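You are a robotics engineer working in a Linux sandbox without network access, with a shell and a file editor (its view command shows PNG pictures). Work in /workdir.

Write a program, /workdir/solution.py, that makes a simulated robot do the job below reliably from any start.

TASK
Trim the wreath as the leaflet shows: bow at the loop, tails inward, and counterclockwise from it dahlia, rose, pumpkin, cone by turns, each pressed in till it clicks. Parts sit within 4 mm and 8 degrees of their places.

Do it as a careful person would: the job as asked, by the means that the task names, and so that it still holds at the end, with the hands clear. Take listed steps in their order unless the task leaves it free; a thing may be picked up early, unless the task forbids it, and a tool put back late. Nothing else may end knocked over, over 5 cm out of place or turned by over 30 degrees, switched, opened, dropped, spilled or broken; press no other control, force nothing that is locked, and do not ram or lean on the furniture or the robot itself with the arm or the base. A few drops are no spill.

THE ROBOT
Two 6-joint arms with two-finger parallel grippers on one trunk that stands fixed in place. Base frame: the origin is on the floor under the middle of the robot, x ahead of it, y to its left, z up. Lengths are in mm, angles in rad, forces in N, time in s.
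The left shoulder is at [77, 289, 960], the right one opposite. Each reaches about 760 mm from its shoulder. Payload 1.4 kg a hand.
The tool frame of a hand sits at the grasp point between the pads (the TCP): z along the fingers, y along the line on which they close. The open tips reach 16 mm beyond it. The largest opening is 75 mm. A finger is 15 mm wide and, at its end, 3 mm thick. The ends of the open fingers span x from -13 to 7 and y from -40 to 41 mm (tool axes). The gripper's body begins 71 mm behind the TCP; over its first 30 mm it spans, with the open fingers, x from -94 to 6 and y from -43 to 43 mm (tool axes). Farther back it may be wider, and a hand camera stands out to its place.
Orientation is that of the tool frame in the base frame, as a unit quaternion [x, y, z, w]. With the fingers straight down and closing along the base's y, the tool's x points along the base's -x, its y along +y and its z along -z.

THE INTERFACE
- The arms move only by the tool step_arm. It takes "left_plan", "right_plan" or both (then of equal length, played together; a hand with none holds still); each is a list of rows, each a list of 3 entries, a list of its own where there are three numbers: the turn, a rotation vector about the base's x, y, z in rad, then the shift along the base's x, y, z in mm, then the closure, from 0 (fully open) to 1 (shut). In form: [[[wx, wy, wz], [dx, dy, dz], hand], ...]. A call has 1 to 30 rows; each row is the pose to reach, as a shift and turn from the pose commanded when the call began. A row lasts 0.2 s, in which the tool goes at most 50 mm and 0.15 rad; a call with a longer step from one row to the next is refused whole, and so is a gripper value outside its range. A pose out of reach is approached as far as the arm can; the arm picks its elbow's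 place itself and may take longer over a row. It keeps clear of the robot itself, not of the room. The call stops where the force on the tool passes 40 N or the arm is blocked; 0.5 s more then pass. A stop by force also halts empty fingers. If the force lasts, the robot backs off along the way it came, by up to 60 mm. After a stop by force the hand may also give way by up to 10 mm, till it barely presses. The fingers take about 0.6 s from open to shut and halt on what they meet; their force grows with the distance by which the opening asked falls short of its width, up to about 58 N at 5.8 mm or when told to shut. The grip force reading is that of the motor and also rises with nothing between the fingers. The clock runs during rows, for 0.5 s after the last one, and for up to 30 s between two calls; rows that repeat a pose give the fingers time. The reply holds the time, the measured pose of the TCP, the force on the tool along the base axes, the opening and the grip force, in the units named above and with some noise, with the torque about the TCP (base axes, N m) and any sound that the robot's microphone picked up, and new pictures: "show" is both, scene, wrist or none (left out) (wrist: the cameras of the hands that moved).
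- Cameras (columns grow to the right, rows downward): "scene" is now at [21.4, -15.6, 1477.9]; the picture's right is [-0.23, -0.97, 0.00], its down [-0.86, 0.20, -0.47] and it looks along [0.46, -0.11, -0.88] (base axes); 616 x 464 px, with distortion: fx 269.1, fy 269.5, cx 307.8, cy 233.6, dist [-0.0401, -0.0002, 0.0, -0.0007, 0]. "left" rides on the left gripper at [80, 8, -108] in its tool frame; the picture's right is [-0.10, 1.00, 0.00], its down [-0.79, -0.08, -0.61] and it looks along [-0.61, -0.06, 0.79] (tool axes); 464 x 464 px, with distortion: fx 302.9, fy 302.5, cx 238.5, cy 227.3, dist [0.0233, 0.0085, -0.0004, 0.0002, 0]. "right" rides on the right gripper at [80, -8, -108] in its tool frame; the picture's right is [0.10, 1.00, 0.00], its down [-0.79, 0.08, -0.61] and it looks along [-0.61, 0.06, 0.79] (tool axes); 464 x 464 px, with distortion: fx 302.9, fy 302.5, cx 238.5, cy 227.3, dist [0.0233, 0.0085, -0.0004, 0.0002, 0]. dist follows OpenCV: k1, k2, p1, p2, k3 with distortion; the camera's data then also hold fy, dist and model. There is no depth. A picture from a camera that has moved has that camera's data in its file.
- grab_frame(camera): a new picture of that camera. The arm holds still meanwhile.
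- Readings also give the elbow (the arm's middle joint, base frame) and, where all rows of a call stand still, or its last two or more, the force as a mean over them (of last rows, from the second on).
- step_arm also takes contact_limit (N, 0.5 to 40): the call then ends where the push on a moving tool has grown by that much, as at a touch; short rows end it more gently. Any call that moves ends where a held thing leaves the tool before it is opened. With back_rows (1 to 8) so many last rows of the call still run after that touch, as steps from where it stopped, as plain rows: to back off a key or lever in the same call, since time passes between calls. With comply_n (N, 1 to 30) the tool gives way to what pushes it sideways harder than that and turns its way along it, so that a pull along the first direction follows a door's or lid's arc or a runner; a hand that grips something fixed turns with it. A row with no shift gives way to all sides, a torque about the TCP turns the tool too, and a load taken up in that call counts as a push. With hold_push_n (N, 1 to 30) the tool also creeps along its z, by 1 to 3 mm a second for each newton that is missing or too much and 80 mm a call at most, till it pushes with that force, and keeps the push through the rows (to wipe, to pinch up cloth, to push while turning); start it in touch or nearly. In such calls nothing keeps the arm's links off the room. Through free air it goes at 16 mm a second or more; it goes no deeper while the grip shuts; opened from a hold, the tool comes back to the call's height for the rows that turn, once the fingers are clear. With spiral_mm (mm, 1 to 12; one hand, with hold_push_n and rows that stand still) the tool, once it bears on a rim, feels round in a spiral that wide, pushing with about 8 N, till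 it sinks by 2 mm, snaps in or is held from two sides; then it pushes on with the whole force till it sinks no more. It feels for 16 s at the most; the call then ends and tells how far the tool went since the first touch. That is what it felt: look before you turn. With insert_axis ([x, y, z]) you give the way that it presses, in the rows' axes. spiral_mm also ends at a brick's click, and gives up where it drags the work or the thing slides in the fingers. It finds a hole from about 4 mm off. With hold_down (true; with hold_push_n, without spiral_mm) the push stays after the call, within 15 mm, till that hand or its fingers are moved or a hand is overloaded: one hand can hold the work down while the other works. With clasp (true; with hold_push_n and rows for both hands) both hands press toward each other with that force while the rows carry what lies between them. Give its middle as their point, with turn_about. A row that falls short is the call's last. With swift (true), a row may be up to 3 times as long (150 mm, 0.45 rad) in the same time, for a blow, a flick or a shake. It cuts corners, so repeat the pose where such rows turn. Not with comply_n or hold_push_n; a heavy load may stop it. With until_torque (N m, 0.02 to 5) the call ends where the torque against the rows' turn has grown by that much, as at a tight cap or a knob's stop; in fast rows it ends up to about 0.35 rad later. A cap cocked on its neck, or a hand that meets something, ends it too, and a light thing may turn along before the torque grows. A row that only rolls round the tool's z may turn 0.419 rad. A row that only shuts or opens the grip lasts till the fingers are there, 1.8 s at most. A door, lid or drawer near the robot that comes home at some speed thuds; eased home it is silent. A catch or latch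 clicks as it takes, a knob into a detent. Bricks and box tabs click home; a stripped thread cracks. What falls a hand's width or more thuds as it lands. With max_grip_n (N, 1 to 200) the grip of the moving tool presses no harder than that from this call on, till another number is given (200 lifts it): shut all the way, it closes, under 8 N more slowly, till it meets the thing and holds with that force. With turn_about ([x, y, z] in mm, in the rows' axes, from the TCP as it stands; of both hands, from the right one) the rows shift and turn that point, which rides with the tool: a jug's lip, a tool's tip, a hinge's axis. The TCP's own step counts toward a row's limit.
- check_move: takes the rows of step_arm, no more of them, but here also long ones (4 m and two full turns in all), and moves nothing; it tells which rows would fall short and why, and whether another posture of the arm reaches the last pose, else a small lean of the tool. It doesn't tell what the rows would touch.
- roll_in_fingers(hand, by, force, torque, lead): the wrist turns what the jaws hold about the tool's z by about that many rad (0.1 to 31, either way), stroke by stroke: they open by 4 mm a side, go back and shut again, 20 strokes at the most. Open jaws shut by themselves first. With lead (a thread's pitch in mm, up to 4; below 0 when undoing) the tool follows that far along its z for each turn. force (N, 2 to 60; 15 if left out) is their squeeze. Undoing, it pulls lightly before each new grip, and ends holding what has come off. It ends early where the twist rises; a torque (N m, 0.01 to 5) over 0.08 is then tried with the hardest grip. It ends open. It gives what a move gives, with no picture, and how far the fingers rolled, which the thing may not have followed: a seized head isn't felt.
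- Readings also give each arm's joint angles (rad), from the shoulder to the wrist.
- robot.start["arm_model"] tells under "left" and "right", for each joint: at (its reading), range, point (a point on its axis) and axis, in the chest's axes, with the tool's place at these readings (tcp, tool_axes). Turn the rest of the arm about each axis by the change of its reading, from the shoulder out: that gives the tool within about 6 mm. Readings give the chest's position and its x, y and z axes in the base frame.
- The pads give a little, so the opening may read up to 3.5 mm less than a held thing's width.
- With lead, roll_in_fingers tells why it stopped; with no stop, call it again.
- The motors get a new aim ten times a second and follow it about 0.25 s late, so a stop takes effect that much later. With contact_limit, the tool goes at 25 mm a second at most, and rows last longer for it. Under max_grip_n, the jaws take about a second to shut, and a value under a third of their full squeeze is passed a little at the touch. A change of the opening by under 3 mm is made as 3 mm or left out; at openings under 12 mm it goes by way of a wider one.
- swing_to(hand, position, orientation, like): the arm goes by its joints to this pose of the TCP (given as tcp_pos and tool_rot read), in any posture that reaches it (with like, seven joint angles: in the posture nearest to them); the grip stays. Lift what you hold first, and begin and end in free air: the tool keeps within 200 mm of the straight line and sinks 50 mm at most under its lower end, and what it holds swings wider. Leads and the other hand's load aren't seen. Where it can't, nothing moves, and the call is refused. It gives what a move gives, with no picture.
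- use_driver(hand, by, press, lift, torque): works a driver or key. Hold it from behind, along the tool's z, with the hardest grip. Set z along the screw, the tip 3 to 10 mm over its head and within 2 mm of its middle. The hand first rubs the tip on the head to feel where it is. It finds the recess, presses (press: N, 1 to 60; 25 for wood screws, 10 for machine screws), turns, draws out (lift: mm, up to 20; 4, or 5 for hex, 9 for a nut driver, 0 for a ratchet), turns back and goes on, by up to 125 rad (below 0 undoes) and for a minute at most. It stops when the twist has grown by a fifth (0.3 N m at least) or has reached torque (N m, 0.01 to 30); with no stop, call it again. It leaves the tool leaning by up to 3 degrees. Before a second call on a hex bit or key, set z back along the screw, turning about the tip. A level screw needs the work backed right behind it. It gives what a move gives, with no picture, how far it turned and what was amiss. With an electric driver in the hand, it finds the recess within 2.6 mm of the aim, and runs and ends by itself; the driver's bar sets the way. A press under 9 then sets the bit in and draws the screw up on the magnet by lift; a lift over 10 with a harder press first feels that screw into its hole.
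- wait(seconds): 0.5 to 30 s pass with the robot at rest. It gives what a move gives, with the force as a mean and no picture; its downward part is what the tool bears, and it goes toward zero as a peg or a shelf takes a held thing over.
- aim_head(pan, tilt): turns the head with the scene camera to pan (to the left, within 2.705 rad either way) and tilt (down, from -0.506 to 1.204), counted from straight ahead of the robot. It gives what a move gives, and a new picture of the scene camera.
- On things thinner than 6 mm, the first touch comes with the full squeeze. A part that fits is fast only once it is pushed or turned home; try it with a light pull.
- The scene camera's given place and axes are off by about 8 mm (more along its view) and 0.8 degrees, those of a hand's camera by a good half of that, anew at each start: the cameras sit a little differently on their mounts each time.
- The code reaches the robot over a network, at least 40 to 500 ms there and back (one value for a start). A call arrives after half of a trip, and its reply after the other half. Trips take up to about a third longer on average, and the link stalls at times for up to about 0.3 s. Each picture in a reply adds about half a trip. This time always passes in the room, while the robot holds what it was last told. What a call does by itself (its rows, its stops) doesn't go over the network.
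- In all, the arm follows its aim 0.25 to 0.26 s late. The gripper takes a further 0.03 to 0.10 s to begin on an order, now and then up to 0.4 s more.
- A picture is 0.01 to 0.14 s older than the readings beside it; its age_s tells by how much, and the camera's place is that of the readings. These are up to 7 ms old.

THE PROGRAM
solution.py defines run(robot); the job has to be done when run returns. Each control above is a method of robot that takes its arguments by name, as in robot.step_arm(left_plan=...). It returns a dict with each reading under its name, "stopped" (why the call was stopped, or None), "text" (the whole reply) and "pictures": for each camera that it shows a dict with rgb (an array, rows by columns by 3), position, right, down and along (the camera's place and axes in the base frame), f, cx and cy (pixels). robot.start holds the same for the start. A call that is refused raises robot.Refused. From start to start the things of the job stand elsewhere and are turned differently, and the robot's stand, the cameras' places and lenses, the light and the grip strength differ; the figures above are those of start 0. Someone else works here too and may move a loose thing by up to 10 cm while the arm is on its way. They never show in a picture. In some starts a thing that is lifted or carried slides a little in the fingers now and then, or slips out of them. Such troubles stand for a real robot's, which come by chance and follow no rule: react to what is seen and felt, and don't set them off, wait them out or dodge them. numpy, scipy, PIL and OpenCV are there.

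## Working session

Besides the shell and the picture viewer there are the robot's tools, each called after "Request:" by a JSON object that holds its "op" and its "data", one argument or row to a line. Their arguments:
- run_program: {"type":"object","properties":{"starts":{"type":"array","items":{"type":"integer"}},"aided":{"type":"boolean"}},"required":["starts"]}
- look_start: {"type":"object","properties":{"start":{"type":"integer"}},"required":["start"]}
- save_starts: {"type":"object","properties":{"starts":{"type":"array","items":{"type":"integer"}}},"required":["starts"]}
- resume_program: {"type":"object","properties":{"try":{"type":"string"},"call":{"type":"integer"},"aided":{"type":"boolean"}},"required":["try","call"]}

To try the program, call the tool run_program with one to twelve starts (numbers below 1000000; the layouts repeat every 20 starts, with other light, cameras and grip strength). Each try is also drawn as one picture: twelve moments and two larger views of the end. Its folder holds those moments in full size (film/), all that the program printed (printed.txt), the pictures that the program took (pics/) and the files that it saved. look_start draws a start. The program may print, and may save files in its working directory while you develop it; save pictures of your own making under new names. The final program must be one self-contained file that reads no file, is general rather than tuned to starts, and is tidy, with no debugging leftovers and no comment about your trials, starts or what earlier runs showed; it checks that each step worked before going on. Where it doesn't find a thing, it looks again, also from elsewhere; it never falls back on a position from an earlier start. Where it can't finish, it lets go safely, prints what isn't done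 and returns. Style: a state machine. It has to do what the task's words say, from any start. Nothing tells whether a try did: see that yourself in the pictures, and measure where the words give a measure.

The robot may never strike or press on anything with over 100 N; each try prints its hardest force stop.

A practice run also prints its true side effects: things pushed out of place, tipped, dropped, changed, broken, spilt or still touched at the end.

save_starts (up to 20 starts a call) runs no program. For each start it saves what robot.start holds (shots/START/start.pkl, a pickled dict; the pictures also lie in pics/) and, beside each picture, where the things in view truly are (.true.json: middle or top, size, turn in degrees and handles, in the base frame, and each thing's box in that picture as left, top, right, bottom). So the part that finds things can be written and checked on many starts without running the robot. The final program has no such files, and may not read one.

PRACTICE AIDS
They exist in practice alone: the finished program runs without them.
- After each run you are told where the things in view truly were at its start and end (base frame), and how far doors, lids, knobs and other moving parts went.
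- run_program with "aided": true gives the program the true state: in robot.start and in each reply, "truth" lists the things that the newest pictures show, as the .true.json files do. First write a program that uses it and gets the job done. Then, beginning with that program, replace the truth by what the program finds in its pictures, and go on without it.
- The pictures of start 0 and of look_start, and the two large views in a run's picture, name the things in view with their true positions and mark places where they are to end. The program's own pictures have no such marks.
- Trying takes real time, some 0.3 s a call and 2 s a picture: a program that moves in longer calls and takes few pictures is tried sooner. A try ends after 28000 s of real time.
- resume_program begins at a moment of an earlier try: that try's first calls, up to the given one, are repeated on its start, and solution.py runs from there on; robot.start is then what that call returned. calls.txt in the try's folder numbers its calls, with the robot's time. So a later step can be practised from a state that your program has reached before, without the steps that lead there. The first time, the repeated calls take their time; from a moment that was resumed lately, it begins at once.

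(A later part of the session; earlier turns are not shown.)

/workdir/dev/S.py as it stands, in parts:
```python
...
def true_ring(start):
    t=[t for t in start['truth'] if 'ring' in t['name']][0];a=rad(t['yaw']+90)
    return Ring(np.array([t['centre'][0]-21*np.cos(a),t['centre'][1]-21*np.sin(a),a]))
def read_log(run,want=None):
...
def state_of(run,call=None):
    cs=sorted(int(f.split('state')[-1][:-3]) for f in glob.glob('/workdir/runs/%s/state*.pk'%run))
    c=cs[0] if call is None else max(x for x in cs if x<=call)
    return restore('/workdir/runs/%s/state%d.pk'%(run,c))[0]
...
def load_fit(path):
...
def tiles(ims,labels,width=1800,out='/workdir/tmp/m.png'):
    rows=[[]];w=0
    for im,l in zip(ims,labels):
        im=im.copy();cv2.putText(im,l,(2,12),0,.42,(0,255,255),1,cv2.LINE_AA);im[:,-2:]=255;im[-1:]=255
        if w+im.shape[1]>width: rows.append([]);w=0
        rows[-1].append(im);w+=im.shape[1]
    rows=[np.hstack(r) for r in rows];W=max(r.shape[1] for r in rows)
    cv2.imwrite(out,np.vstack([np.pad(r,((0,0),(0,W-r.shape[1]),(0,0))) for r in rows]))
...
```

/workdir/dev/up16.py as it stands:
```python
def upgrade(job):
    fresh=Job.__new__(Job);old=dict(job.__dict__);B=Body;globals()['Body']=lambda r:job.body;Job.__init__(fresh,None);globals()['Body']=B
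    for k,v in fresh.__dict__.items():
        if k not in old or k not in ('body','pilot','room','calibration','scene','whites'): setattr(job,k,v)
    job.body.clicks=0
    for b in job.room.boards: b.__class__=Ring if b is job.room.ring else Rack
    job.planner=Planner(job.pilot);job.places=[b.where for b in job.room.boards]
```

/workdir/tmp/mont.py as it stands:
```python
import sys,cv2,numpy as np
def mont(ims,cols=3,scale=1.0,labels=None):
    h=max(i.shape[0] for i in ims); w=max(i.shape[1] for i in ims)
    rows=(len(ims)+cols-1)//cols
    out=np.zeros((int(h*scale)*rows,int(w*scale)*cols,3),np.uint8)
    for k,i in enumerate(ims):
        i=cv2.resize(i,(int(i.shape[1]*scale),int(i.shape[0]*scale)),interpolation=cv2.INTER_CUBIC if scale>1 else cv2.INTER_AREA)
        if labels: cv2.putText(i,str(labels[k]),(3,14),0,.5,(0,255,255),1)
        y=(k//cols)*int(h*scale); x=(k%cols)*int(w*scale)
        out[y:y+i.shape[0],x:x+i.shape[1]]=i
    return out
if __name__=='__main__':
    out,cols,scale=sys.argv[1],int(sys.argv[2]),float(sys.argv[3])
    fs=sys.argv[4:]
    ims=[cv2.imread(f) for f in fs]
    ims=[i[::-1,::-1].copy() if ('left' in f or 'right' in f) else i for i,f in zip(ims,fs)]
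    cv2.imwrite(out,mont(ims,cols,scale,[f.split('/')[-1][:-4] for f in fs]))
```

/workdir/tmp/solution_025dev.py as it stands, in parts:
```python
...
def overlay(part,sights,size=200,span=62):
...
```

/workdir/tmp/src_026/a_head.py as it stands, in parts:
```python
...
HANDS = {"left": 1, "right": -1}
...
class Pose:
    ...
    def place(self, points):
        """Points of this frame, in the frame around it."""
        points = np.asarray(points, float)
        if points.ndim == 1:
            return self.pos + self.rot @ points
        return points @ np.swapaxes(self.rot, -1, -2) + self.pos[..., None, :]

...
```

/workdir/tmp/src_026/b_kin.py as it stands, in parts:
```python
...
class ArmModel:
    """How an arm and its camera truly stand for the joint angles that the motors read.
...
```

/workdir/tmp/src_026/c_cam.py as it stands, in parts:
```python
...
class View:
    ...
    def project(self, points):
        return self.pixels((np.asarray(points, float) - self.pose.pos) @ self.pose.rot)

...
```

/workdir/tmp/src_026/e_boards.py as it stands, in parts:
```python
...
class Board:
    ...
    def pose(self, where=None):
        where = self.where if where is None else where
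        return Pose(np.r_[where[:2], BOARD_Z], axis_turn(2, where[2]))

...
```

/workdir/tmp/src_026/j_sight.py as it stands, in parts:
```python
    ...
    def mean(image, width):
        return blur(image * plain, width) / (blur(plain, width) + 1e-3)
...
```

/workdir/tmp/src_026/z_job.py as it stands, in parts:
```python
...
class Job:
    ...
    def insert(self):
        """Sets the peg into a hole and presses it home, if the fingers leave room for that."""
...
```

```bash
cd /workdir && ls runs/026_start29 | head -20; ls runs/026_start29/fits | head -20; cat dev/S.py; cat dev/tail.py; cat src/d_body.py
```

```text
calls.txt
dev.txt
film
film.png
fits
log.pk
pics
printed.txt
solution.py
state1001.pk
state1038.pk
state1047.pk
state1059.pk
state1070.pk
state1082.pk
state1090.pk
state110.pk
state1101.pk
state1105.pk
state1114.pk
0096_0.pk
0096_0.png
0119_0.pk
0119_0.png
0157_0.pk
0157_0.png
0180_0.pk
0180_0.png
0204_0.pk
0204_0.png
0230_0.pk
0230_0.png
0243_0.pk
0243_0.png
0256_0.pk
0256_0.png
0256_1.pk
0256_1.png
0284_0.pk
0284_0.png
import sys,glob,pickle,time,os
sys.path.insert(0,'/workdir/tmp')
for _f in sorted(glob.glob('/workdir/src/*.py'))+['/workdir/dev/tail.py']: exec(compile(open(_f).read(),_f,'exec'))
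np.set_printoptions(precision=2,suppress=True,linewidth=170)
from mont import mont
class _Q:
    n=0;clock=0;truth=None
    def say(s,*a): print(*a)
LOG=_Q()
def read_pose(r,h): return Pose(np.array(r[h+'_tcp_pos'],float),Rotation.from_quat(r[h+'_tool_rot']).as_matrix())
def models_of(start): return {h:ArmModel(h,read_pose(start,h).inverse()@given_pose(start['pictures'][h])) for h in HANDS}
def true_ring(start):
    t=[t for t in start['truth'] if 'ring' in t['name']][0];a=rad(t['yaw']+90)
    return Ring(np.array([t['centre'][0]-21*np.cos(a),t['centre'][1]-21*np.sin(a),a]))
def read_log(run,want=None):
    "list of (name,args,reply); pictures decoded for the calls in want (all if None). Index = call number less the resume offset"
    L=[];f=open('/workdir/runs/%s/log.pk'%run,'rb')
    while True:
        try: n,k,r=pickle.load(f)
        except Exception: return L
        if want is None or len(L) in want:
            for p in r['pictures'].values(): p['rgb']=cv2.imdecode(p['rgb'],1)
        else: r['pictures']={}
        L.append((n,k,r))
def offset_of(run):
    import re;m=re.search(r"^RESUME=\('[^']*', (\d+)",open('/workdir/runs/%s/solution.py'%run).read(),re.M);return int(m.group(1)) if m else 0
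def state_of(run,call=None):
    cs=sorted(int(f.split('state')[-1][:-3]) for f in glob.glob('/workdir/runs/%s/state*.pk'%run))
    c=cs[0] if call is None else max(x for x in cs if x<=call)
    return restore('/workdir/runs/%s/state%d.pk'%(run,c))[0]
def log_views(L,models):
    play={h:0. for h in HANDS};prev=L[0][2];out=[]
    for i,(n,k,r) in enumerate(L):
        r={**prev,'pictures':{},**r}
        for h in HANDS:
            dq=inverse(h,read_pose(r,h))[0]-inverse(h,read_pose(prev,h))[0];play[h]=np.clip(play[h]+dq,-ArmModel.BASE_PLAY,ArmModel.BASE_PLAY)
        prev=r
        for c,p in r.get('pictures',{}).items():
            if n=='grab_frame' and c!=k['camera']:continue
            v=View(c,p);v.call=i;v.r=r;v.qs={h:inverse(h,read_pose(r,h))-np.eye(6)[0]*play[h] for h in HANDS}
            if c in HANDS:
                v.q=inverse(c,v.pose@models[c].given_mount.inverse());v.q[0]-=play[c];v.opening=r[c+'_width']
            out.append(v)
    return out
def repose(v,models):
    if v.camera in HANDS: m=models[v.camera];v.tool=m.tool(v.q);v.pose=v.tool@m.mount()
def up(v): return (v.rgb[::-1,::-1,::-1] if v.camera!='scene' else v.rgb[...,::-1]).copy()
def true_things(L):
    T=[]
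    for n,k,r in L:
        for t in r.get('truth') or []:
            if ('pick' in t['name'] or 'bow' in t['name']) and not any(u['name']==t['name'] and norm(np.array(u['centre'])-t['centre'])<10 for u in T): T.append(t)
    return T
_logs={}
def load_fit(path):
    kind,S,a,k,fit,score,truth=restore(path);run=path.split('runs/')[1].split('/')[0]
    if run not in _logs:
        _logs.clear();f=open('/workdir/runs/%s/log.pk'%run,'rb');_logs[run]=[]
        try:
            while True: _logs[run].append(pickle.load(f)[2]['pictures'])
        except Exception: pass
    sights=[]
    for v,aa,kk in S: v.rgb=cv2.imdecode(_logs[run][v.call][v.camera]['rgb'],1);sights.append(Sight(v,*aa,**kk))
    return kind,sights,a,k,fit,score,truth
def tiles(ims,labels,width=1800,out='/workdir/tmp/m.png'):
    rows=[[]];w=0
    for im,l in zip(ims,labels):
        im=im.copy();cv2.putText(im,l,(2,12),0,.42,(0,255,255),1,cv2.LINE_AA);im[:,-2:]=255;im[-1:]=255
        if w+im.shape[1]>width: rows.append([]);w=0
        rows[-1].append(im);w+=im.shape[1]
    rows=[np.hstack(r) for r in rows];W=max(r.shape[1] for r in rows)
    cv2.imwrite(out,np.vstack([np.pad(r,((0,0),(0,W-r.shape[1]),(0,0))) for r in rows]))
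exec(open('/workdir/dev/up16.py').read(),globals());upgrade16=upgrade;del upgrade
import resource,sys,pickle,os,time,traceback,io
np.set_printoptions(precision=1,suppress=True,linewidth=200)
class Logged:
    def __init__(s,robot):
        s.robot=robot;s.start=robot.start;s.Refused=robot.Refused;s.n=0;s.f=open('dev.txt','w');s.p=open('log.pk','wb');s.keep('start',{},robot.start);s.clock=0;s.truth=robot.start.get('truth')
    def keep(s,name,k,r):
        r=dict(r);r['pictures']={c:{**p,'rgb':cv2.imencode('.png',np.ascontiguousarray(p['rgb']))[1]} for c,p in (r.get('pictures') or {}).items()}
        pickle.dump((name,k,r),s.p);s.p.flush()
    def say(s,*a): print(*a,file=s.f,flush=True)
    def __getattr__(s,name):
        def f(**k):
            r=getattr(s.robot,name)(**k);s.n+=1;s.keep(name,k,r);s.clock=r.get('clock',s.clock);s.truth=r.get('truth',s.truth)
            extra=[l for l in r['text'].split('\n') if l and not l.startswith(('left_','right_','chest','head','clock','stops so','right joints','left joints'))]
            h=None if name!='step_arm' else 'left' if 'left_plan' in k else 'right'
            if h: s.say('   #%d'%(s.n+OFFSET),h[0],{a:b for a,b in k.items() if 'plan' not in a} or '',len(k[h+'_plan']),np.array(k[h+'_plan'][-1][1]),'->',np.array(r[h+'_tcp_pos']),'F',np.array(r[h+'_wrist_force']),'w',r[h+'_width'],r[h+'_grasp_force'],'t',r.get('clock'),extra or '')
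            else: s.say('   #%d'%(s.n+OFFSET),name,k)
            return r
        return f
def note(*a): LOG.say(*[('%.2f'%x if isinstance(x,float) else x) for x in a])
def checkpoint(job,state):
    if os.path.exists('/workdir/STOP') or os.path.exists('STOP'): raise KeyboardInterrupt
    note('==',state.__name__,'#%d'%(LOG.n+OFFSET),'t',LOG.clock,'cpu %.0f'%time.process_time(),'mb',resource.getrusage(0).ru_maxrss>>10,time.strftime('%H:%M:%S'))
    if state.__name__ in KEEP:
        robot,job.body.robot=job.body.robot,None;job.body.reading.pop('pictures',None)
        class P(pickle.Pickler):
            def persistent_id(s,o): return o.name if isinstance(o,Kind) else 'class '+o.__name__ if isinstance(o,type) and globals().get(o.__name__) is o and o.__module__==Job.__module__ else None
        P(open('state%d.pk'%(LOG.n+OFFSET),'wb')).dump((job,state.__name__));job.body.robot=robot
def restore(path):
    class U(pickle.Unpickler):
        def persistent_load(s,i): return globals()[i[6:]] if i.startswith('class ') else next(k for k in KINDS if k.name==i)
    return U(open(path,'rb')).load()
KEEP=('choose','examine','pick','inspect','hand_over','insert','press_home')
RESUME=None;OFFSET=0;EXPERIMENT=None
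def run(robot):
    global LOG,OFFSET
    LOG=Logged(robot)
    try:
        if RESUME:
            OFFSET=RESUME[1];job,state=restore('/workdir/runs/%s/state%d.pk'%RESUME[:2]);job.body.robot=LOG
            fresh=Job.__new__(Job);fresh.body=job.body
            if len(RESUME)>2: state=RESUME[2]
            if 'upgrade' in globals(): upgrade(job)
        else: job,state=Job(LOG),'survey'
        if EXPERIMENT: EXPERIMENT(job)
        else: job.run(getattr(job,state))
    except KeyboardInterrupt: print('dev stop')
    except Exception:
        LOG.say(traceback.format_exc());print('CRASH',traceback.format_exc()[-600:])
def _pickler(f):
    class P(pickle.Pickler):
        def persistent_id(s,o): return o.name if isinstance(o,Kind) else 'class '+o.__name__ if isinstance(o,type) and globals().get(o.__name__) is o and o.__module__==Job.__module__ else None
    return P(f)
_look,_sight,_seek=Body.look,Sight.__init__,seek_part
def _look2(s,hand):
    v=_look(s,hand);v.call=LOG.n;return v
def _sight2(s,view,*a,**k):
    _sight(s,view,*a,**k);s.args=(view,a,k)
def overlay(part,sights,size=200,span=62):
    ims=[]
    for s in sights:
        c=s.project(part.middle-6*part.axis);k=size/(2*span*s.scale(part.middle)/1.2);sg=1 if s.view.camera=='scene' else -1
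        M=np.array([[sg*k,0,size/2-sg*k*c[0]],[0,sg*k,size/2-sg*k*c[1]]])
        im=cv2.warpAffine((255*np.clip(s.image[...,::-1]/1.3,0,1)**.7).astype(np.uint8),M,(size,size),flags=cv2.INTER_CUBIC)
        try:
            for p in s.project(outline(part,s)[0])@M[:,:2].T+M[:,2]: cv2.circle(im,(int(p[0]*8),int(p[1]*8)),5,(255,255,0),-1,cv2.LINE_AA,3)
        except Exception: pass
        ims.append(im)
    return np.hstack(ims)
def truth_near(kind,point):
    T=[t for t in LOG.truth or [] if kind.name in t['name']]
    t=min(T,key=lambda t:norm(np.array(t['centre'])-point),default=None)
    return t and (t['centre'],t['tilt'],t['yaw'])
def seek_part(kind,sights,*a,**k):
    fit,score=_seek(kind,sights,*a,**k)
    if isinstance(LOG,Logged):
        import copy
        os.makedirs('fits',exist_ok=True);name='fits/%04d_%d'%(LOG.n+OFFSET,len([f for f in os.listdir('fits') if f.startswith('%04d'%(LOG.n+OFFSET)) and f.endswith('pk')]));S=[]
        for s in sights: v=copy.copy(s.args[0]);v.rgb=None;S.append((v,*s.args[1:]))
        _pickler(open(name+'.pk','wb')).dump((kind,S,a,k,fit,score,LOG.truth));cv2.imwrite(name+'.png',overlay(fit.part,sights))
    return fit,score
Body.look,Sight.__init__=_look2,_sight2
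# ---------------------------------------------------------------- moving the arms

CRUISING_ROWS = 25
FELL_SHORT = "a row fell short"


def eased(length, pace):
    """Shares of a way, as long as so many of the longest rows, for rows that start and end gently."""
    for count in itertools.count(1):
        speeds = np.minimum(0.3 * np.minimum(np.arange(count) + 1, count - np.arange(count)), pace)
        if speeds.sum() >= length:
            return np.cumsum(speeds) / speeds.sum()


class Setback(Exception):
    """A step hasn't worked."""


class Body:
    """Both arms, moved by their true poses as far as the calibration knows them."""

    def __init__(self, robot):
        self.robot = robot
        self.reading = dict(robot.start)
        self.clicks = 0
        self.aim = None
        self.play = dict.fromkeys(HANDS, 0.0)
        self.closure = {hand: float(np.clip(1 - self.width(hand) / FULL_OPENING, 0, 1)) for hand in HANDS}
        self.models = {hand: ArmModel(hand, self.read(hand).inverse() @ given_pose(robot.start["pictures"][hand]))
                       for hand in HANDS}

    def read(self, hand):
        return Pose(np.array(self.reading[hand + "_tcp_pos"], float),
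                    Rotation.from_quat(self.reading[hand + "_tool_rot"]).as_matrix())

    def width(self, hand):
        return float(self.reading[hand + "_width"])

    def force(self, hand):
        return np.array(self.reading[hand + "_wrist_force"], float)

    def q(self, hand):
        """The joint angles, with the play of the first joint taken out."""
        return inverse(hand, self.read(hand)) - np.eye(6)[0] * self.play[hand]

    def tool(self, hand):
        return self.models[hand].tool(self.q(hand))

    def call(self, control, **arguments):
        before = {hand: self.q(hand)[0] for hand in HANDS}
        try:
            reply = getattr(self.robot, control)(**arguments)
        except self.robot.Refused as refusal:
            raise Setback(f"the robot refused {control} ({refusal})") from refusal
        self.reading.update(reply)
        self.clicks += bool(re.search(r"heard:.*(snap|click)", reply["text"]))
        for hand in HANDS:
            slack = self.play[hand] + self.q(hand)[0] - before[hand]
            self.play[hand] = np.clip(slack, -ArmModel.BASE_PLAY, ArmModel.BASE_PLAY)
        return reply

    def still(self, hand):
        """Waits till an arm has stopped swinging and creeping."""
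        for attempt in range(6):
            before = self.read(hand)
            self.call("wait", seconds=0.5)
            if before.gap(self.read(hand))[0] < 0.6:
                break

    def look(self, hand):
        """A picture of a hand's camera, with the arm at rest."""
        self.still(hand)
        view = View(hand, self.call("grab_frame", camera=hand)["pictures"][hand])
        view.q = self.q(hand)
        return self.repose(view)

    def repose(self, view):
        """Gives a hand's picture the camera pose of the present calibration."""
        model = self.models[view.camera]
        view.pose = model.tool(view.q) @ model.mount()
        return view

    def follow(self, hand, path, pace=1.0, rest=0, start=None):
        """Moves through a list of joint angles; tells why it was stopped, or None.

        The path counts from where the arm is, or, while it pushes, from the start it was aimed at.
        """
        path = np.vstack([self.q(hand) if start is None else start, path])
        fine = np.concatenate([np.linspace(a, b, 40, endpoint=False) for a, b in zip(path, path[1:])] + [path[-1:]])
        poses = forward(hand, fine)[0]
        shift = norm(np.diff(poses.pos, axis=0)) / 44.0
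        swing = norm(turn_vector(poses.rot[1:] @ np.swapaxes(poses.rot[:-1], 1, 2))) / 0.135
        bend = np.abs(np.diff(fine[:, :3], axis=0)).max(1) / 0.1
        rows = np.r_[0, np.cumsum(np.maximum.reduce([shift, swing, bend]) + 1e-9)]
        calls = int(np.ceil(rows[-1] / pace / CRUISING_ROWS))
        for number in range(calls):
            marks = np.r_[0, eased(rows[-1] / calls, pace), np.ones(rest)] + number
            stations = np.stack([np.interp(marks * rows[-1] / calls, rows, joint) for joint in fine.T], 1)
            stopped = self.step(hand, stations[0], stations[1:])
            if stopped:
                return stopped
        return None

    def step(self, hand, origin, stations):
        """One call with these joint angles as its rows, counted from an origin; tells why it was stopped, or None.

        The arm is left aimed at the last row that it could take; a stop by force clears the aim.
        """
        aims, start = forward(hand, stations)[0], forward(hand, origin)[0]
        turns, shifts = turn_vector(aims.rot @ start.rot.T), aims.pos - start.pos
        plan = [[a, b, self.closure[hand]] for a, b in zip(turns.tolist(), shifts.tolist())]
        reply = self.call("step_arm", **{hand + "_plan": plan})
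        short = re.search(r"as far as the arm can: row (\d+)", reply["text"])
        self.aim = None if reply["stopped"] else [origin, *stations][int(short[1]) - 1 if short else -1]
        return reply["stopped"] or (FELL_SHORT if short else None)

    def straight(self, hand, goal, pace):
        """Moves the tool along a line, as far as the arm reaches; tells why it was stopped, or None."""
        here = self.tool(hand)
        count = 1 + int(here.gap(goal)[0] / 25 + here.gap(goal)[1] / 0.15)
        path = self.models[hand].joints(here.towards(goal, np.arange(1, count + 1) / count))
        return self.follow(hand, np.clip(path, JOINT_LOW - 0.03, JOINT_HIGH + 0.03), pace)

    def settle(self, hand, goal, within, tries):
        """Corrects what the soft joints leave of a move, less strictly each time; tells how far off the tool is."""
        self.still(hand)
        for attempt in range(tries):
            if self.tool(hand).gap(goal)[0] < within * (1 + 0.5 * attempt) or self.straight(hand, goal, pace=0.3):
                break
        return self.tool(hand).gap(goal)[0]

    def grip(self, hand, opening):
        closure = float(np.clip(1 - opening / FULL_OPENING, 0, 1))
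        if closure != self.closure[hand]:
            self.closure[hand] = closure
            self.step(hand, self.q(hand), np.array([self.q(hand)] * 2))
        return self.width(hand)
```

```bash
cd /workdir && python3 - <<'E'
import sys; sys.path.insert(0,'dev')
from S import *
ims=[];labs=[]
for f in ['0096_0','0230_0','0243_0','0256_0']:
    kind,sights,a,k,fit,score,truth=load_fit('/workdir/runs/026_start29/fits/%s.pk'%f)
    ims.append(overlay(fit.part,sights[:3],size=180));labs.append('%s %.0f'%(f,score))
    import copy
    ss=[]
    for s in sights[:3]:
        s2=copy.copy(s);s2.image=np.dstack([s.maps['red']]*3)*1.3;ss.append(s2)
    ims.append(overlay(fit.part,ss,size=180));labs.append('red')
    s=sights[0];p=s.project(fit.part.pose.place([0,0,30.])).astype(int)
    print(f,s.args[1][0],'raw',s.view.rgb[p[1]-6:p[1]+6,p[0]-6:p[0]+6].reshape(-1,3).mean(0),'img',s.image[p[1]-6:p[1]+6,p[0]-6:p[0]+6].reshape(-1,3).mean(0))
tiles(ims,labs,width=1100)
E
```

```text
0096_0 [126. 132. 132.] raw [30.9   5.33  4.5 ] img [0.25 0.04 0.03]
0230_0 [126. 132. 132.] raw [35.69  9.47  7.97] img [0.28 0.07 0.06]
0243_0 [126. 132. 132.] raw [28.74  3.71  2.99] img [0.23 0.03 0.02]
0256_0 [152. 154. 157.] raw [40.62  7.48  6.44] img [0.27 0.05 0.04]
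```

View /workdir/tmp/m.png

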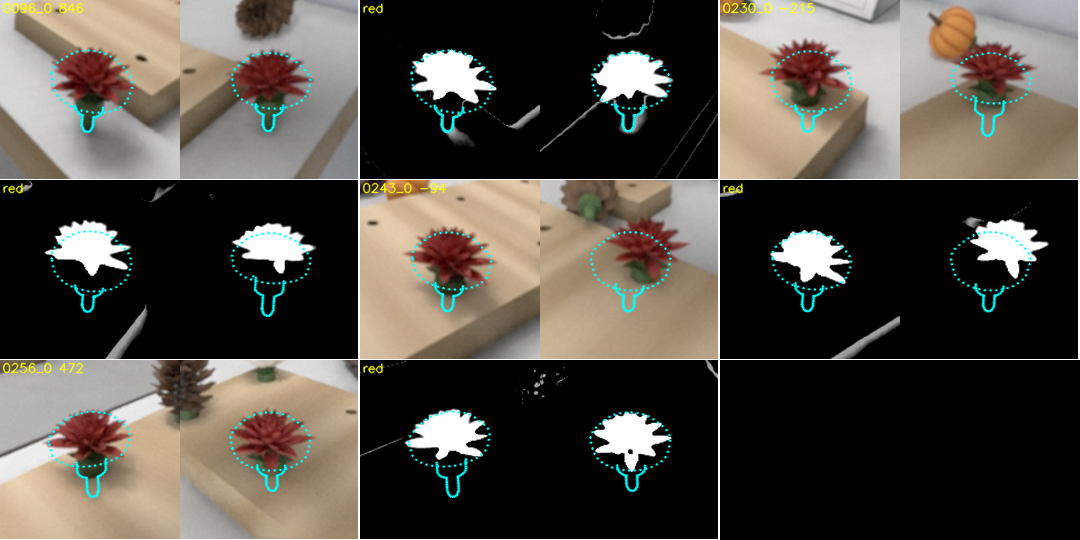

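```bash
cd /workdir && cat src/e_boards.py
```

```text
# ---------------------------------------------------------------- ring, racks and calibration

RING_INNER, RING_OUTER = 94.0, 166.0
RACK_HALF = np.array([147.0, 67.0])
RACK_DEPTH = 12.0


@dataclass(eq=False)
class Board:
    """A flat wooden thing with a known pattern of holes; where is its x, y and yaw."""
    where: np.ndarray

    def pose(self, where=None):
        where = self.where if where is None else where
        return Pose(np.r_[where[:2], BOARD_Z], axis_turn(2, where[2]))

    def holes(self, where=None):
        return self.pose(where).place(lift(self.PATTERN, 0.0))


class Ring(Board):
    """The wreath: its loop lies on its x axis, and its holes count counterclockwise from there."""
    PATTERN = axis_turn(2, rad(np.r_[0, np.linspace(31, 329, 16)]))[:, :2, 0] * np.r_[130, [142, 118] * 8][:, None]

    @staticmethod
    def outline(xy):
        return np.abs(norm(xy) - (RING_INNER + RING_OUTER) / 2) - (RING_OUTER - RING_INNER) / 2


class Rack(Board):
    PATTERN = np.array(list(itertools.product([-120.0, -40.0, 40.0, 120.0], [-40.0, 40.0])))

    @staticmethod
    def outline(xy):
        return box_distance(xy, RACK_HALF)


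def find_holes(rgb):
    """Pixels of small dark spots that have plain wood all round them."""
    image = blur(rgb.astype(np.float32), 0.7)
    red = image[..., 0]
    dark = red < 0.6 * cv2.morphologyEx(red, cv2.MORPH_CLOSE, disc(15))
    count, labels, stats, _ = cv2.connectedComponentsWithStats(dark.astype(np.uint8))
    found = []
    for label in range(1, count):
        x, y, w, h, area = stats[label]
        if area < 4 or max(w, h) > 36 or min(x, y) < 4 or x + w > rgb.shape[1] - 4 or y + h > rgb.shape[0] - 4:
            continue
        window = np.s_[y - 4:y + h + 4, x - 4:x + w + 4]
        spot = (labels[window] == label).astype(np.uint8)
        r, g, b = image[window][cv2.dilate(spot, disc(4)) > cv2.dilate(spot, disc(2))].T
        level = np.median(r)
        wooden = np.mean((r > 1.25 * b) & (r > 1.06 * g) & (r < 1.8 * g))
        if wooden < 0.9 or np.percentile(r, 8) < 0.78 * level or red[window][spot > 0].min() > 0.55 * level:
            continue
        weight = np.clip((0.9 - red[window] / level) / 0.4, 0, 1) * cv2.dilate(spot, disc(1))
        rows, columns = np.mgrid[window]
        found.append(np.array([(weight * columns).sum(), (weight * rows).sum()]) / weight.sum())
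    return np.array(found).reshape(-1, 2)


def pair_up(spots, expected, slopes):
    """Pairs spots with expected pixels that may be off together, by slopes @ unit noise.

    Returns the evidence over the best rival pairing, the spots' and the pixels' indices.
    """
    count = len(expected)
    flat = slopes.reshape(2 * count, -1)
    start = flat @ flat.T + np.diag(0.35 ** 2 + 0.03 ** 2 * (flat ** 2).sum(1))

    def evidence(mean, cover):
        blocks = cover.reshape(count, 2, count, 2)[np.arange(count), :, np.arange(count)] + 1e-6 * np.eye(2)
        miss = spots[:, None] - mean.reshape(-1, 2)
        square = np.einsum("sni,nij,snj->sn", miss, np.linalg.inv(blocks), miss)
        return np.where(square < 16, 10.0 - 0.5 * np.log(np.linalg.det(blocks)) - square / 2, -np.inf)

    found = {frozenset(): 0.0}
    for seed in map(tuple, np.argwhere(evidence(expected, start) > -6)):
        if any(seed in pairs for pairs in found):
            continue
        mean, cover, pairs, total = expected.ravel(), start, [], 0.0
        gains, pair = evidence(mean, cover), seed
        while not pairs or gains[pair] > 0:
            total += gains[pair]
            pairs.append(pair)
            rows = slice(2 * pair[1], 2 * pair[1] + 2)
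            gain = cover[:, rows] @ np.linalg.inv(cover[rows, rows])
            mean, cover = mean + gain @ (spots[pair[0]] - mean[rows]), cover - gain @ cover[rows]
            gains = evidence(mean, cover)
            gains[[spot for spot, _ in pairs]] = gains[:, [hole for _, hole in pairs]] = -np.inf
            pair = np.unravel_index(gains.argmax(), gains.shape)
        found[frozenset(pairs)] = total
    best = max(found, key=found.get)
    rival = max(total for pairs, total in found.items() if not pairs & best)
    return (found[best] - rival, *np.array(sorted(best), int).reshape(-1, 2).T)


class Calibration:
    """Fits the errors of both arms and the boards' places to the holes and fingertips seen."""
    WOBBLE = rad([0.06, 0.06, 0.06, 0.09, 0.12, 0.09])
    BOARD_SPREAD = [9.0, 9.0, rad(1.5)]

    def __init__(self, models, boards):
        self.models = models
        self.boards = boards
        size = len(ArmModel.PRIOR)
        self.slots = {hand: np.arange(size) + size * i for i, hand in enumerate(HANDS)}
        self.board_slots = 2 * size + np.arange(3 * len(boards))
        self.mean = self._state()
        self.prior = self.doubt = np.diag(np.r_[ArmModel.SPREAD, ArmModel.SPREAD, self.BOARD_SPREAD * len(boards)] ** 2)
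        self.sightings = []

    def _state(self):
        return np.concatenate([self.models[hand].errors for hand in HANDS] + [board.where for board in self.boards])

    def holes(self, nudge=0.0):
        places = (self._state()[self.board_slots] + nudge).reshape(-1, 3)
        return np.concatenate([board.holes(where) for board, where in zip(self.boards, places)])

    def _expect(self, view, fingertips=False):
        """Pixels of all holes (or the fingertips), and their slopes by the state and by this pose's wobble."""
        model = self.models[view.camera]
        steps = model.SPREAD * 1e-3
        errors = model.errors + np.vstack([np.zeros(len(steps)), np.diag(steps)])
        cameras = model.mount(errors) if fingertips else model.tool(view.q, errors) @ model.mount(errors)
        seen = view.pixels(cameras.local(FINGERTIPS if fingertips else self.holes()))
        slopes = np.zeros(seen.shape[1:] + self.mean.shape)
        slopes[..., self.slots[view.camera]] = np.moveaxis(seen[1:] - seen[0], 0, -1) / steps
        if not fingertips:
            for slot, nudge in zip(self.board_slots, 1e-4 * np.eye(len(self.board_slots))):
                slopes[..., slot] = (view.pixels(cameras[0].local(self.holes(nudge))) - seen[0]) / 1e-4
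        return seen[0], slopes, slopes[..., self.slots[view.camera][:6]] * self.WOBBLE

    def match(self, view, needed, covered):
        """The indices of the uncovered holes that a hand's picture surely shows, and their pixels."""
        spots = find_holes(view.rgb)
        expected, slopes, wobble = self._expect(view)
        near = np.setdiff1d(np.flatnonzero(view.inside(expected, -60)), list(covered))
        if len(spots) and len(near):
            spread = np.concatenate([slopes @ np.linalg.cholesky(self.doubt), 1.5 * wobble], -1)
            evidence, mine, theirs = pair_up(spots, expected[near], 1.3 * spread[near])
            if evidence > needed:
                return near[theirs], spots[mine]
        return np.zeros(0, int), np.zeros((0, 2))

    def add(self, view, needed=12.0, covered=()):
        """Takes in a hand's picture and gives it the best pose; tells which holes it showed."""
        indices, pixels = self.match(view, needed, covered)
        if len(indices):
            self.sightings.append((view, indices, pixels, False))
            self.solve()
        model, q = self.models[view.camera], view.q
        if len(indices):
            expected, _, wobble = self._expect(view)
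            wobble = 2.0 * wobble[indices].reshape(-1, 6)
            miss = (pixels - expected[indices]).ravel()
            q = q + 2.0 * self.WOBBLE * np.linalg.solve(wobble.T @ wobble + 0.3 ** 2 * np.eye(6), wobble.T @ miss)
        view.pose = model.tool(q) @ model.mount()
        return indices

    def add_fingertips(self, views):
        pixels = find_fingertips(views, self.models[views[0].camera].mount())
        if pixels is not None:
            self.sightings.append((views[0], [0, 1], pixels, True))
            self.solve()
        return pixels is not None

    def solve(self):
        for step in range(2):
            normal = np.linalg.inv(self.prior)
            pull = normal @ (self.mean - self._state())
            for view, indices, pixels, fingertips in self.sightings:
                expected, slopes, wobble = (values[indices].reshape(2 * len(indices), -1)
                                            for values in self._expect(view, fingertips))
                noise = (0.7 if fingertips else 0.3) ** 2 * np.eye(len(wobble)) + wobble @ wobble.T
                white = np.linalg.inv(np.linalg.cholesky(noise))
                miss, slopes = white @ (pixels.ravel() - expected[:, 0]), white @ slopes
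                trust = 1 / (1 + (miss / 4) ** 2) if step else np.ones(len(miss))
                normal += slopes.T @ (slopes * trust[:, None])
                pull += slopes.T @ (miss * trust)
            self.doubt = np.linalg.inv(normal)
            state = self._state() + self.doubt @ pull
            for hand in HANDS:
                self.models[hand].errors = state[self.slots[hand]]
            for board, where in zip(self.boards, state[self.board_slots].reshape(-1, 3)):
                board.where = where

    def digest(self):
        """Folds the pictures so far into the prior; the boards may creep a little from here on."""
        self.doubt[self.board_slots, self.board_slots] += np.array([0.4, 0.4, rad(0.15)] * len(self.boards)) ** 2
        self.mean, self.prior, self.sightings = self._state(), self.doubt, []

    def relocate(self, board, where, doubt):
        """A board may have been moved and is now about there."""
        self.digest()
        slots = self.board_slots.reshape(-1, 3)[self.boards.index(board)]
        self.doubt[slots, slots] += np.square([doubt, doubt, doubt / RING_OUTER])
        board.where = self.mean[slots] = where


FINGERTIPS = np.array([[4.7, -38.7, 16.0], [4.7, 38.7, 16.0]])


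def find_fingertips(views, mount):
    """Pixels of the open fingers' ends, from pictures in which only the background changes."""
    image = blur(np.max([view.rgb.max(2) for view in views], 0).astype(np.float32), 0.6)
    found = []
    for tip in FINGERTIPS:
        near, root = views[0].pixels(mount.local([tip, tip + [0.0, 3.0 * np.sign(tip[1]), -20.0]]))
        along = unit(near - root)
        steps = np.arange(-28.0, 28.0, 0.25)
        grid = near + steps[:, None, None] * along + steps[None, :, None] * [along[1], -along[0]]
        patch = sample(image, grid)
        dark = (patch < np.percentile(patch, [3, 50]).mean()).astype(np.uint8)
        _, labels = cv2.connectedComponents(dark)
        finger = labels == np.bincount(labels[0][dark[0] > 0], minlength=1).argmax()
        end = np.flatnonzero(finger.any(1)).max()
        if not dark[0].any() or end > len(steps) - 8:
            return None
        found.append(grid[max(end - 8, 0):end + 1][finger[max(end - 8, 0):end + 1]].mean(0))
    span, expected = np.diff(found, axis=0)[0], np.diff(views[0].pixels(mount.local(FINGERTIPS)), axis=0)[0]
    return np.array(found) if norm(span - expected) < 0.09 * norm(expected) else None
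```

```bash
cd /workdir && grep -o "\['.*'\]" runs/026_start29/dev.txt | sed 's/[0-9.-]\+/N/g' | sort | uniq -c | sort -rn | head -20 | cut -c1-250; for r in runs/026_*; do echo $r $(grep -c "snap" $r/dev.txt) $(grep -c SILENT $r/dev.txt) $(grep -c "^SET " $r/dev.txt); done; cat runs/026_start29/printed.txt | sort | uniq -c | sort -rn | head -20 | cut -c1-200
```

```text
      6 ['stopped in row N (left hand): the arm was blocked (hand on something outside); the commanded pose is now the measured one']
      1 ['stopped in row N (right hand): the held thing left the tool; the commanded pose is now the measured one']
      1 ['stopped in row N (right hand): the force on the tool passed its limit at N N (the readings are from after the stop); the commanded pose is now the measured one']
      1 ['stopped in row N (right hand): the arm was blocked; the commanded pose is now the measured one']
      1 ['heard: thud']
      1 ['heard: thud', 'stopped in row N (right hand): the held thing left the tool; the commanded pose is now the measured one']
runs/026_start20 17 0 1
runs/026_start21 17 0 3
runs/026_start23 16 0 2
runs/026_start26 17 0 1
runs/026_start28 17 0 1
runs/026_start29 0 39 16
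runs/026_start32 17 0 1
runs/026_start37 17 0 1
runs/026_start38 17 0 2
runs/026_start50 17 0 2
runs/026_start53 16 0 2
runs/026_start54 17 0 1
     31 Setback: the rose didn't find its hole.
     10 Setback: no dahlia is where one seemed to be.
      6 Setback: the way to the cone is blocked.
      3 Setback: no rose is where one seemed to be.
      2 Setback: the rose is no longer there.
      2 Setback: the ring's holes aren't where they were.
      2 Setback: the fingers missed the rose.
      1 Setback: the right hand was stopped at the ring.
      1 Setback: the right hand didn't get to its rest.
      1 Setback: the cone is stuck.
      1 Setback: the cone doesn't show in the fingers.
      1 Not done: the rose at hole 6 didn't click.
      1 Not done: the rose at hole 2 isn't in.
      1 Not done: the rose at hole 14 didn't click.
      1 Not done: the rose at hole 10 didn't click.
      1 Not done: the pumpkin at hole 7 didn't click.
      1 Not done: the pumpkin at hole 3 didn't click.
      1 Not done: the pumpkin at hole 15 didn't click.
      1 Not done: the pumpkin at hole 11 didn't click.
      1 Not done: the dahlia at hole 9 isn't in.
```

```bash
cd /workdir && cat > tmp/c1.py <<'E'
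import sys; sys.path.insert(0,'dev')
from S import *
for run in sys.argv[1:]:
    job=state_of(run);L=read_log(run,want=[])
    T=L[0][2]['truth']
    print(run,'ring',job.room.ring.where*[1,1,57.3],'true',true_ring(L[0][2]).where*[1,1,57.3])
    for r in job.room.racks: print('  rack',r.where*[1,1,57.3])
    for t in T:
        if 'pick' not in t['name']: print('  ',t['name'],t['centre'],t['yaw'],t.get('size'))
    for h in HANDS: print(h,job.body.models[h].errors/ArmModel.SPREAD)
E
python3 tmp/c1.py 026_start29 025_start9; cat src/b_kin.py | sed -n 60,136p
```

```text
026_start29 ring [505.72 -24.73 -42.  ] true [487.01 -19.27  -2.  ]
  rack [513.63 239.44   0.14]
  rack [ 493.8  -291.79    0.88]
   wreath ring [508.0, -20.0, 749.0] -92.0 [332.0, 374.0, 18.0]
   ribbon bow [580.0, -490.0, 760.0] -164.0 [84.0, 69.0, 42.0]
left [-0.33  1.7   0.26 -0.98 -0.25  1.13  0.65 -0.17  0.05 -0.06 -3.24  1.15  0.05  2.73  1.88  3.24  2.31  0.09 -0.15 -1.2   2.03  0.35 -1.97]
right [ 0.01  1.35  0.54 -0.98  0.18 -0.37  0.66 -0.34  0.36  0.18 -3.15  1.83  0.09  2.78  1.91  3.2   2.42 -0.34 -0.97 -0.64  0.11  0.16  1.24]
025_start9 ring [497.57 -17.89  -2.41] true [487.01 -19.27  -2.  ]
  rack [506.23 246.32  -0.05]
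  rack [ 504.68 -303.86   -0.24]
   wreath ring [508.0, -20.0, 749.0] -92.0 [332.0, 374.0, 18.0]
   ribbon bow [580.0, -490.0, 760.0] -164.0 [84.0, 69.0, 42.0]
left [-0.    1.88  0.17 -0.95 -0.23  0.94  0.07  0.45  0.17 -0.06 -3.46  1.82 -0.01  2.82  2.43  3.23  2.91 -0.07 -0.17  1.03  1.08  0.24 -0.14]
right [-0.19  2.24  0.44 -1.01  0.18 -0.35 -0.07  0.28  0.31  0.74 -3.89  1.66  0.15  3.04  2.37  3.23  2.72 -0.39  0.27  0.3   0.37 -0.45 -1.28]
    places = forward(hand, q + np.vstack([np.zeros(6), 1e-4 * np.eye(6)]))[0].place(point)
    levers = (places[1:] - places[0]) / 1e-4
    bends = levers / JOINT_STIFFNESS[:, None]
    give = levers.T @ bends
    sideways = np.linalg.solve(give[:2, :2], give[:2, 2])
    return bends @ np.r_[unit(sideways) * min(norm(sideways), slant), -1.0]


def joint_room(q):
    """How far the tightest joint is from its limit."""
    return np.minimum(q - JOINT_LOW, JOINT_HIGH - q).min(-1)


def stretch(q):
    """A cost that rises to one as a joint nears its limit or the arm its full length."""
    room = np.minimum(joint_room(q), (q[..., 2] - ELBOW_STRAIGHT) ** 2 / 2)
    return np.exp(-np.maximum(room, -1) / 0.1)


def leaning(azimuth, lean, roll=0.0):
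    """Tool axes with the fingers leaning from straight down towards an azimuth, the camera under them."""
    return axis_turn(2, azimuth) @ axis_turn(1, -np.asarray(lean)) @ FINGERS_DOWN @ axis_turn(2, roll)


def outward(hand, point):
    offset = np.asarray(point)[..., :2] - arm_base(hand)[:2]
    return np.arctan2(offset[..., 1], offset[..., 0])


class ArmModel:
    """How an arm and its camera truly stand for the joint angles that the motors read.

    The errors are: six joint offsets, the base's shift and tilt, the sag of four joints,
    the play of two wrist joints, and the turn and shift of the camera on its mount.
    """
    PRIOR = np.r_[0.0, rad(0.55), np.zeros(7), rad([0.0, -1.05, 0.03, 0.0, 0.3, 0.48, 0.13, 0.14]), np.zeros(6)]
    SPREAD = np.r_[rad([0.5, 0.5, 0.5, 2.7, 2.7, 2.7]), 12.0, 12.0, 5.0,
                   rad([0.4, 0.4, 0.02, 0.03, 0.1, 0.2, 0.04, 0.05]), rad([0.35] * 3), [5.0] * 3]
    BASE_PLAY = rad(0.1)

    def __init__(self, hand, mount):
        self.hand = hand
        self.given_mount = mount
        self.errors = self.PRIOR.copy()

    def _bend(self, q, errors):
        tool, joints = forward(self.hand, q)
        weight = tool.place([-36.0, 0.0, -96.0])
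        radial = unit(joints[..., 0, :] - arm_base(self.hand))
        shoulder, elbow, wrist, flange = np.moveaxis((joints * radial[..., None, :]).sum(-1), -1, 0)
        at_wrist = (weight * radial).sum(-1) - wrist + 0.25 * (flange - wrist)
        at_elbow = at_wrist + 2.0 * (wrist - elbow)
        at_shoulder = at_elbow + 3.25 * (elbow - shoulder)
        sway_axis = HANDS[self.hand] * np.cross(unit(joints[..., 3, :] - joints[..., 2, :]), np.cross(UP, radial))
        at_flange = (np.cross(UP, weight - joints[..., 3, :]) * sway_axis).sum(-1)
        torques = np.stack([at_shoulder, at_elbow, at_wrist, at_flange], -1) * 0.00981
        bend = np.zeros(np.broadcast_shapes(q.shape, errors[..., :6].shape)) + errors[..., :6]
        bend[..., 1:5] += errors[..., 11:15] * torques
        bend[..., 3:5] += errors[..., 15:17] * np.tanh(torques[..., 2:] / 0.1)
        return bend

    def _base(self, errors):
        tilt = axis_turn(0, errors[..., 9]) @ axis_turn(1, errors[..., 10])
        return Pose(arm_base(self.hand) + errors[..., 6:9] - tilt @ arm_base(self.hand), tilt)

    def tool(self, q, errors=None):
        errors = self.errors if errors is None else errors
        return self._base(errors) @ forward(self.hand, q + self._bend(q, errors))[0]

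    def mount(self, errors=None):
        errors = self.errors if errors is None else errors
        return Pose(self.given_mount.pos + errors[..., 20:], turn(errors[..., 17:20]) @ self.given_mount.rot)

    def joints(self, tool):
        """The motor angles that bring the tool truly to this pose."""
        q = inverse(self.hand, self._base(self.errors).inverse() @ tool)
        return q - self._bend(q - self._bend(q, self.errors), self.errors)
```

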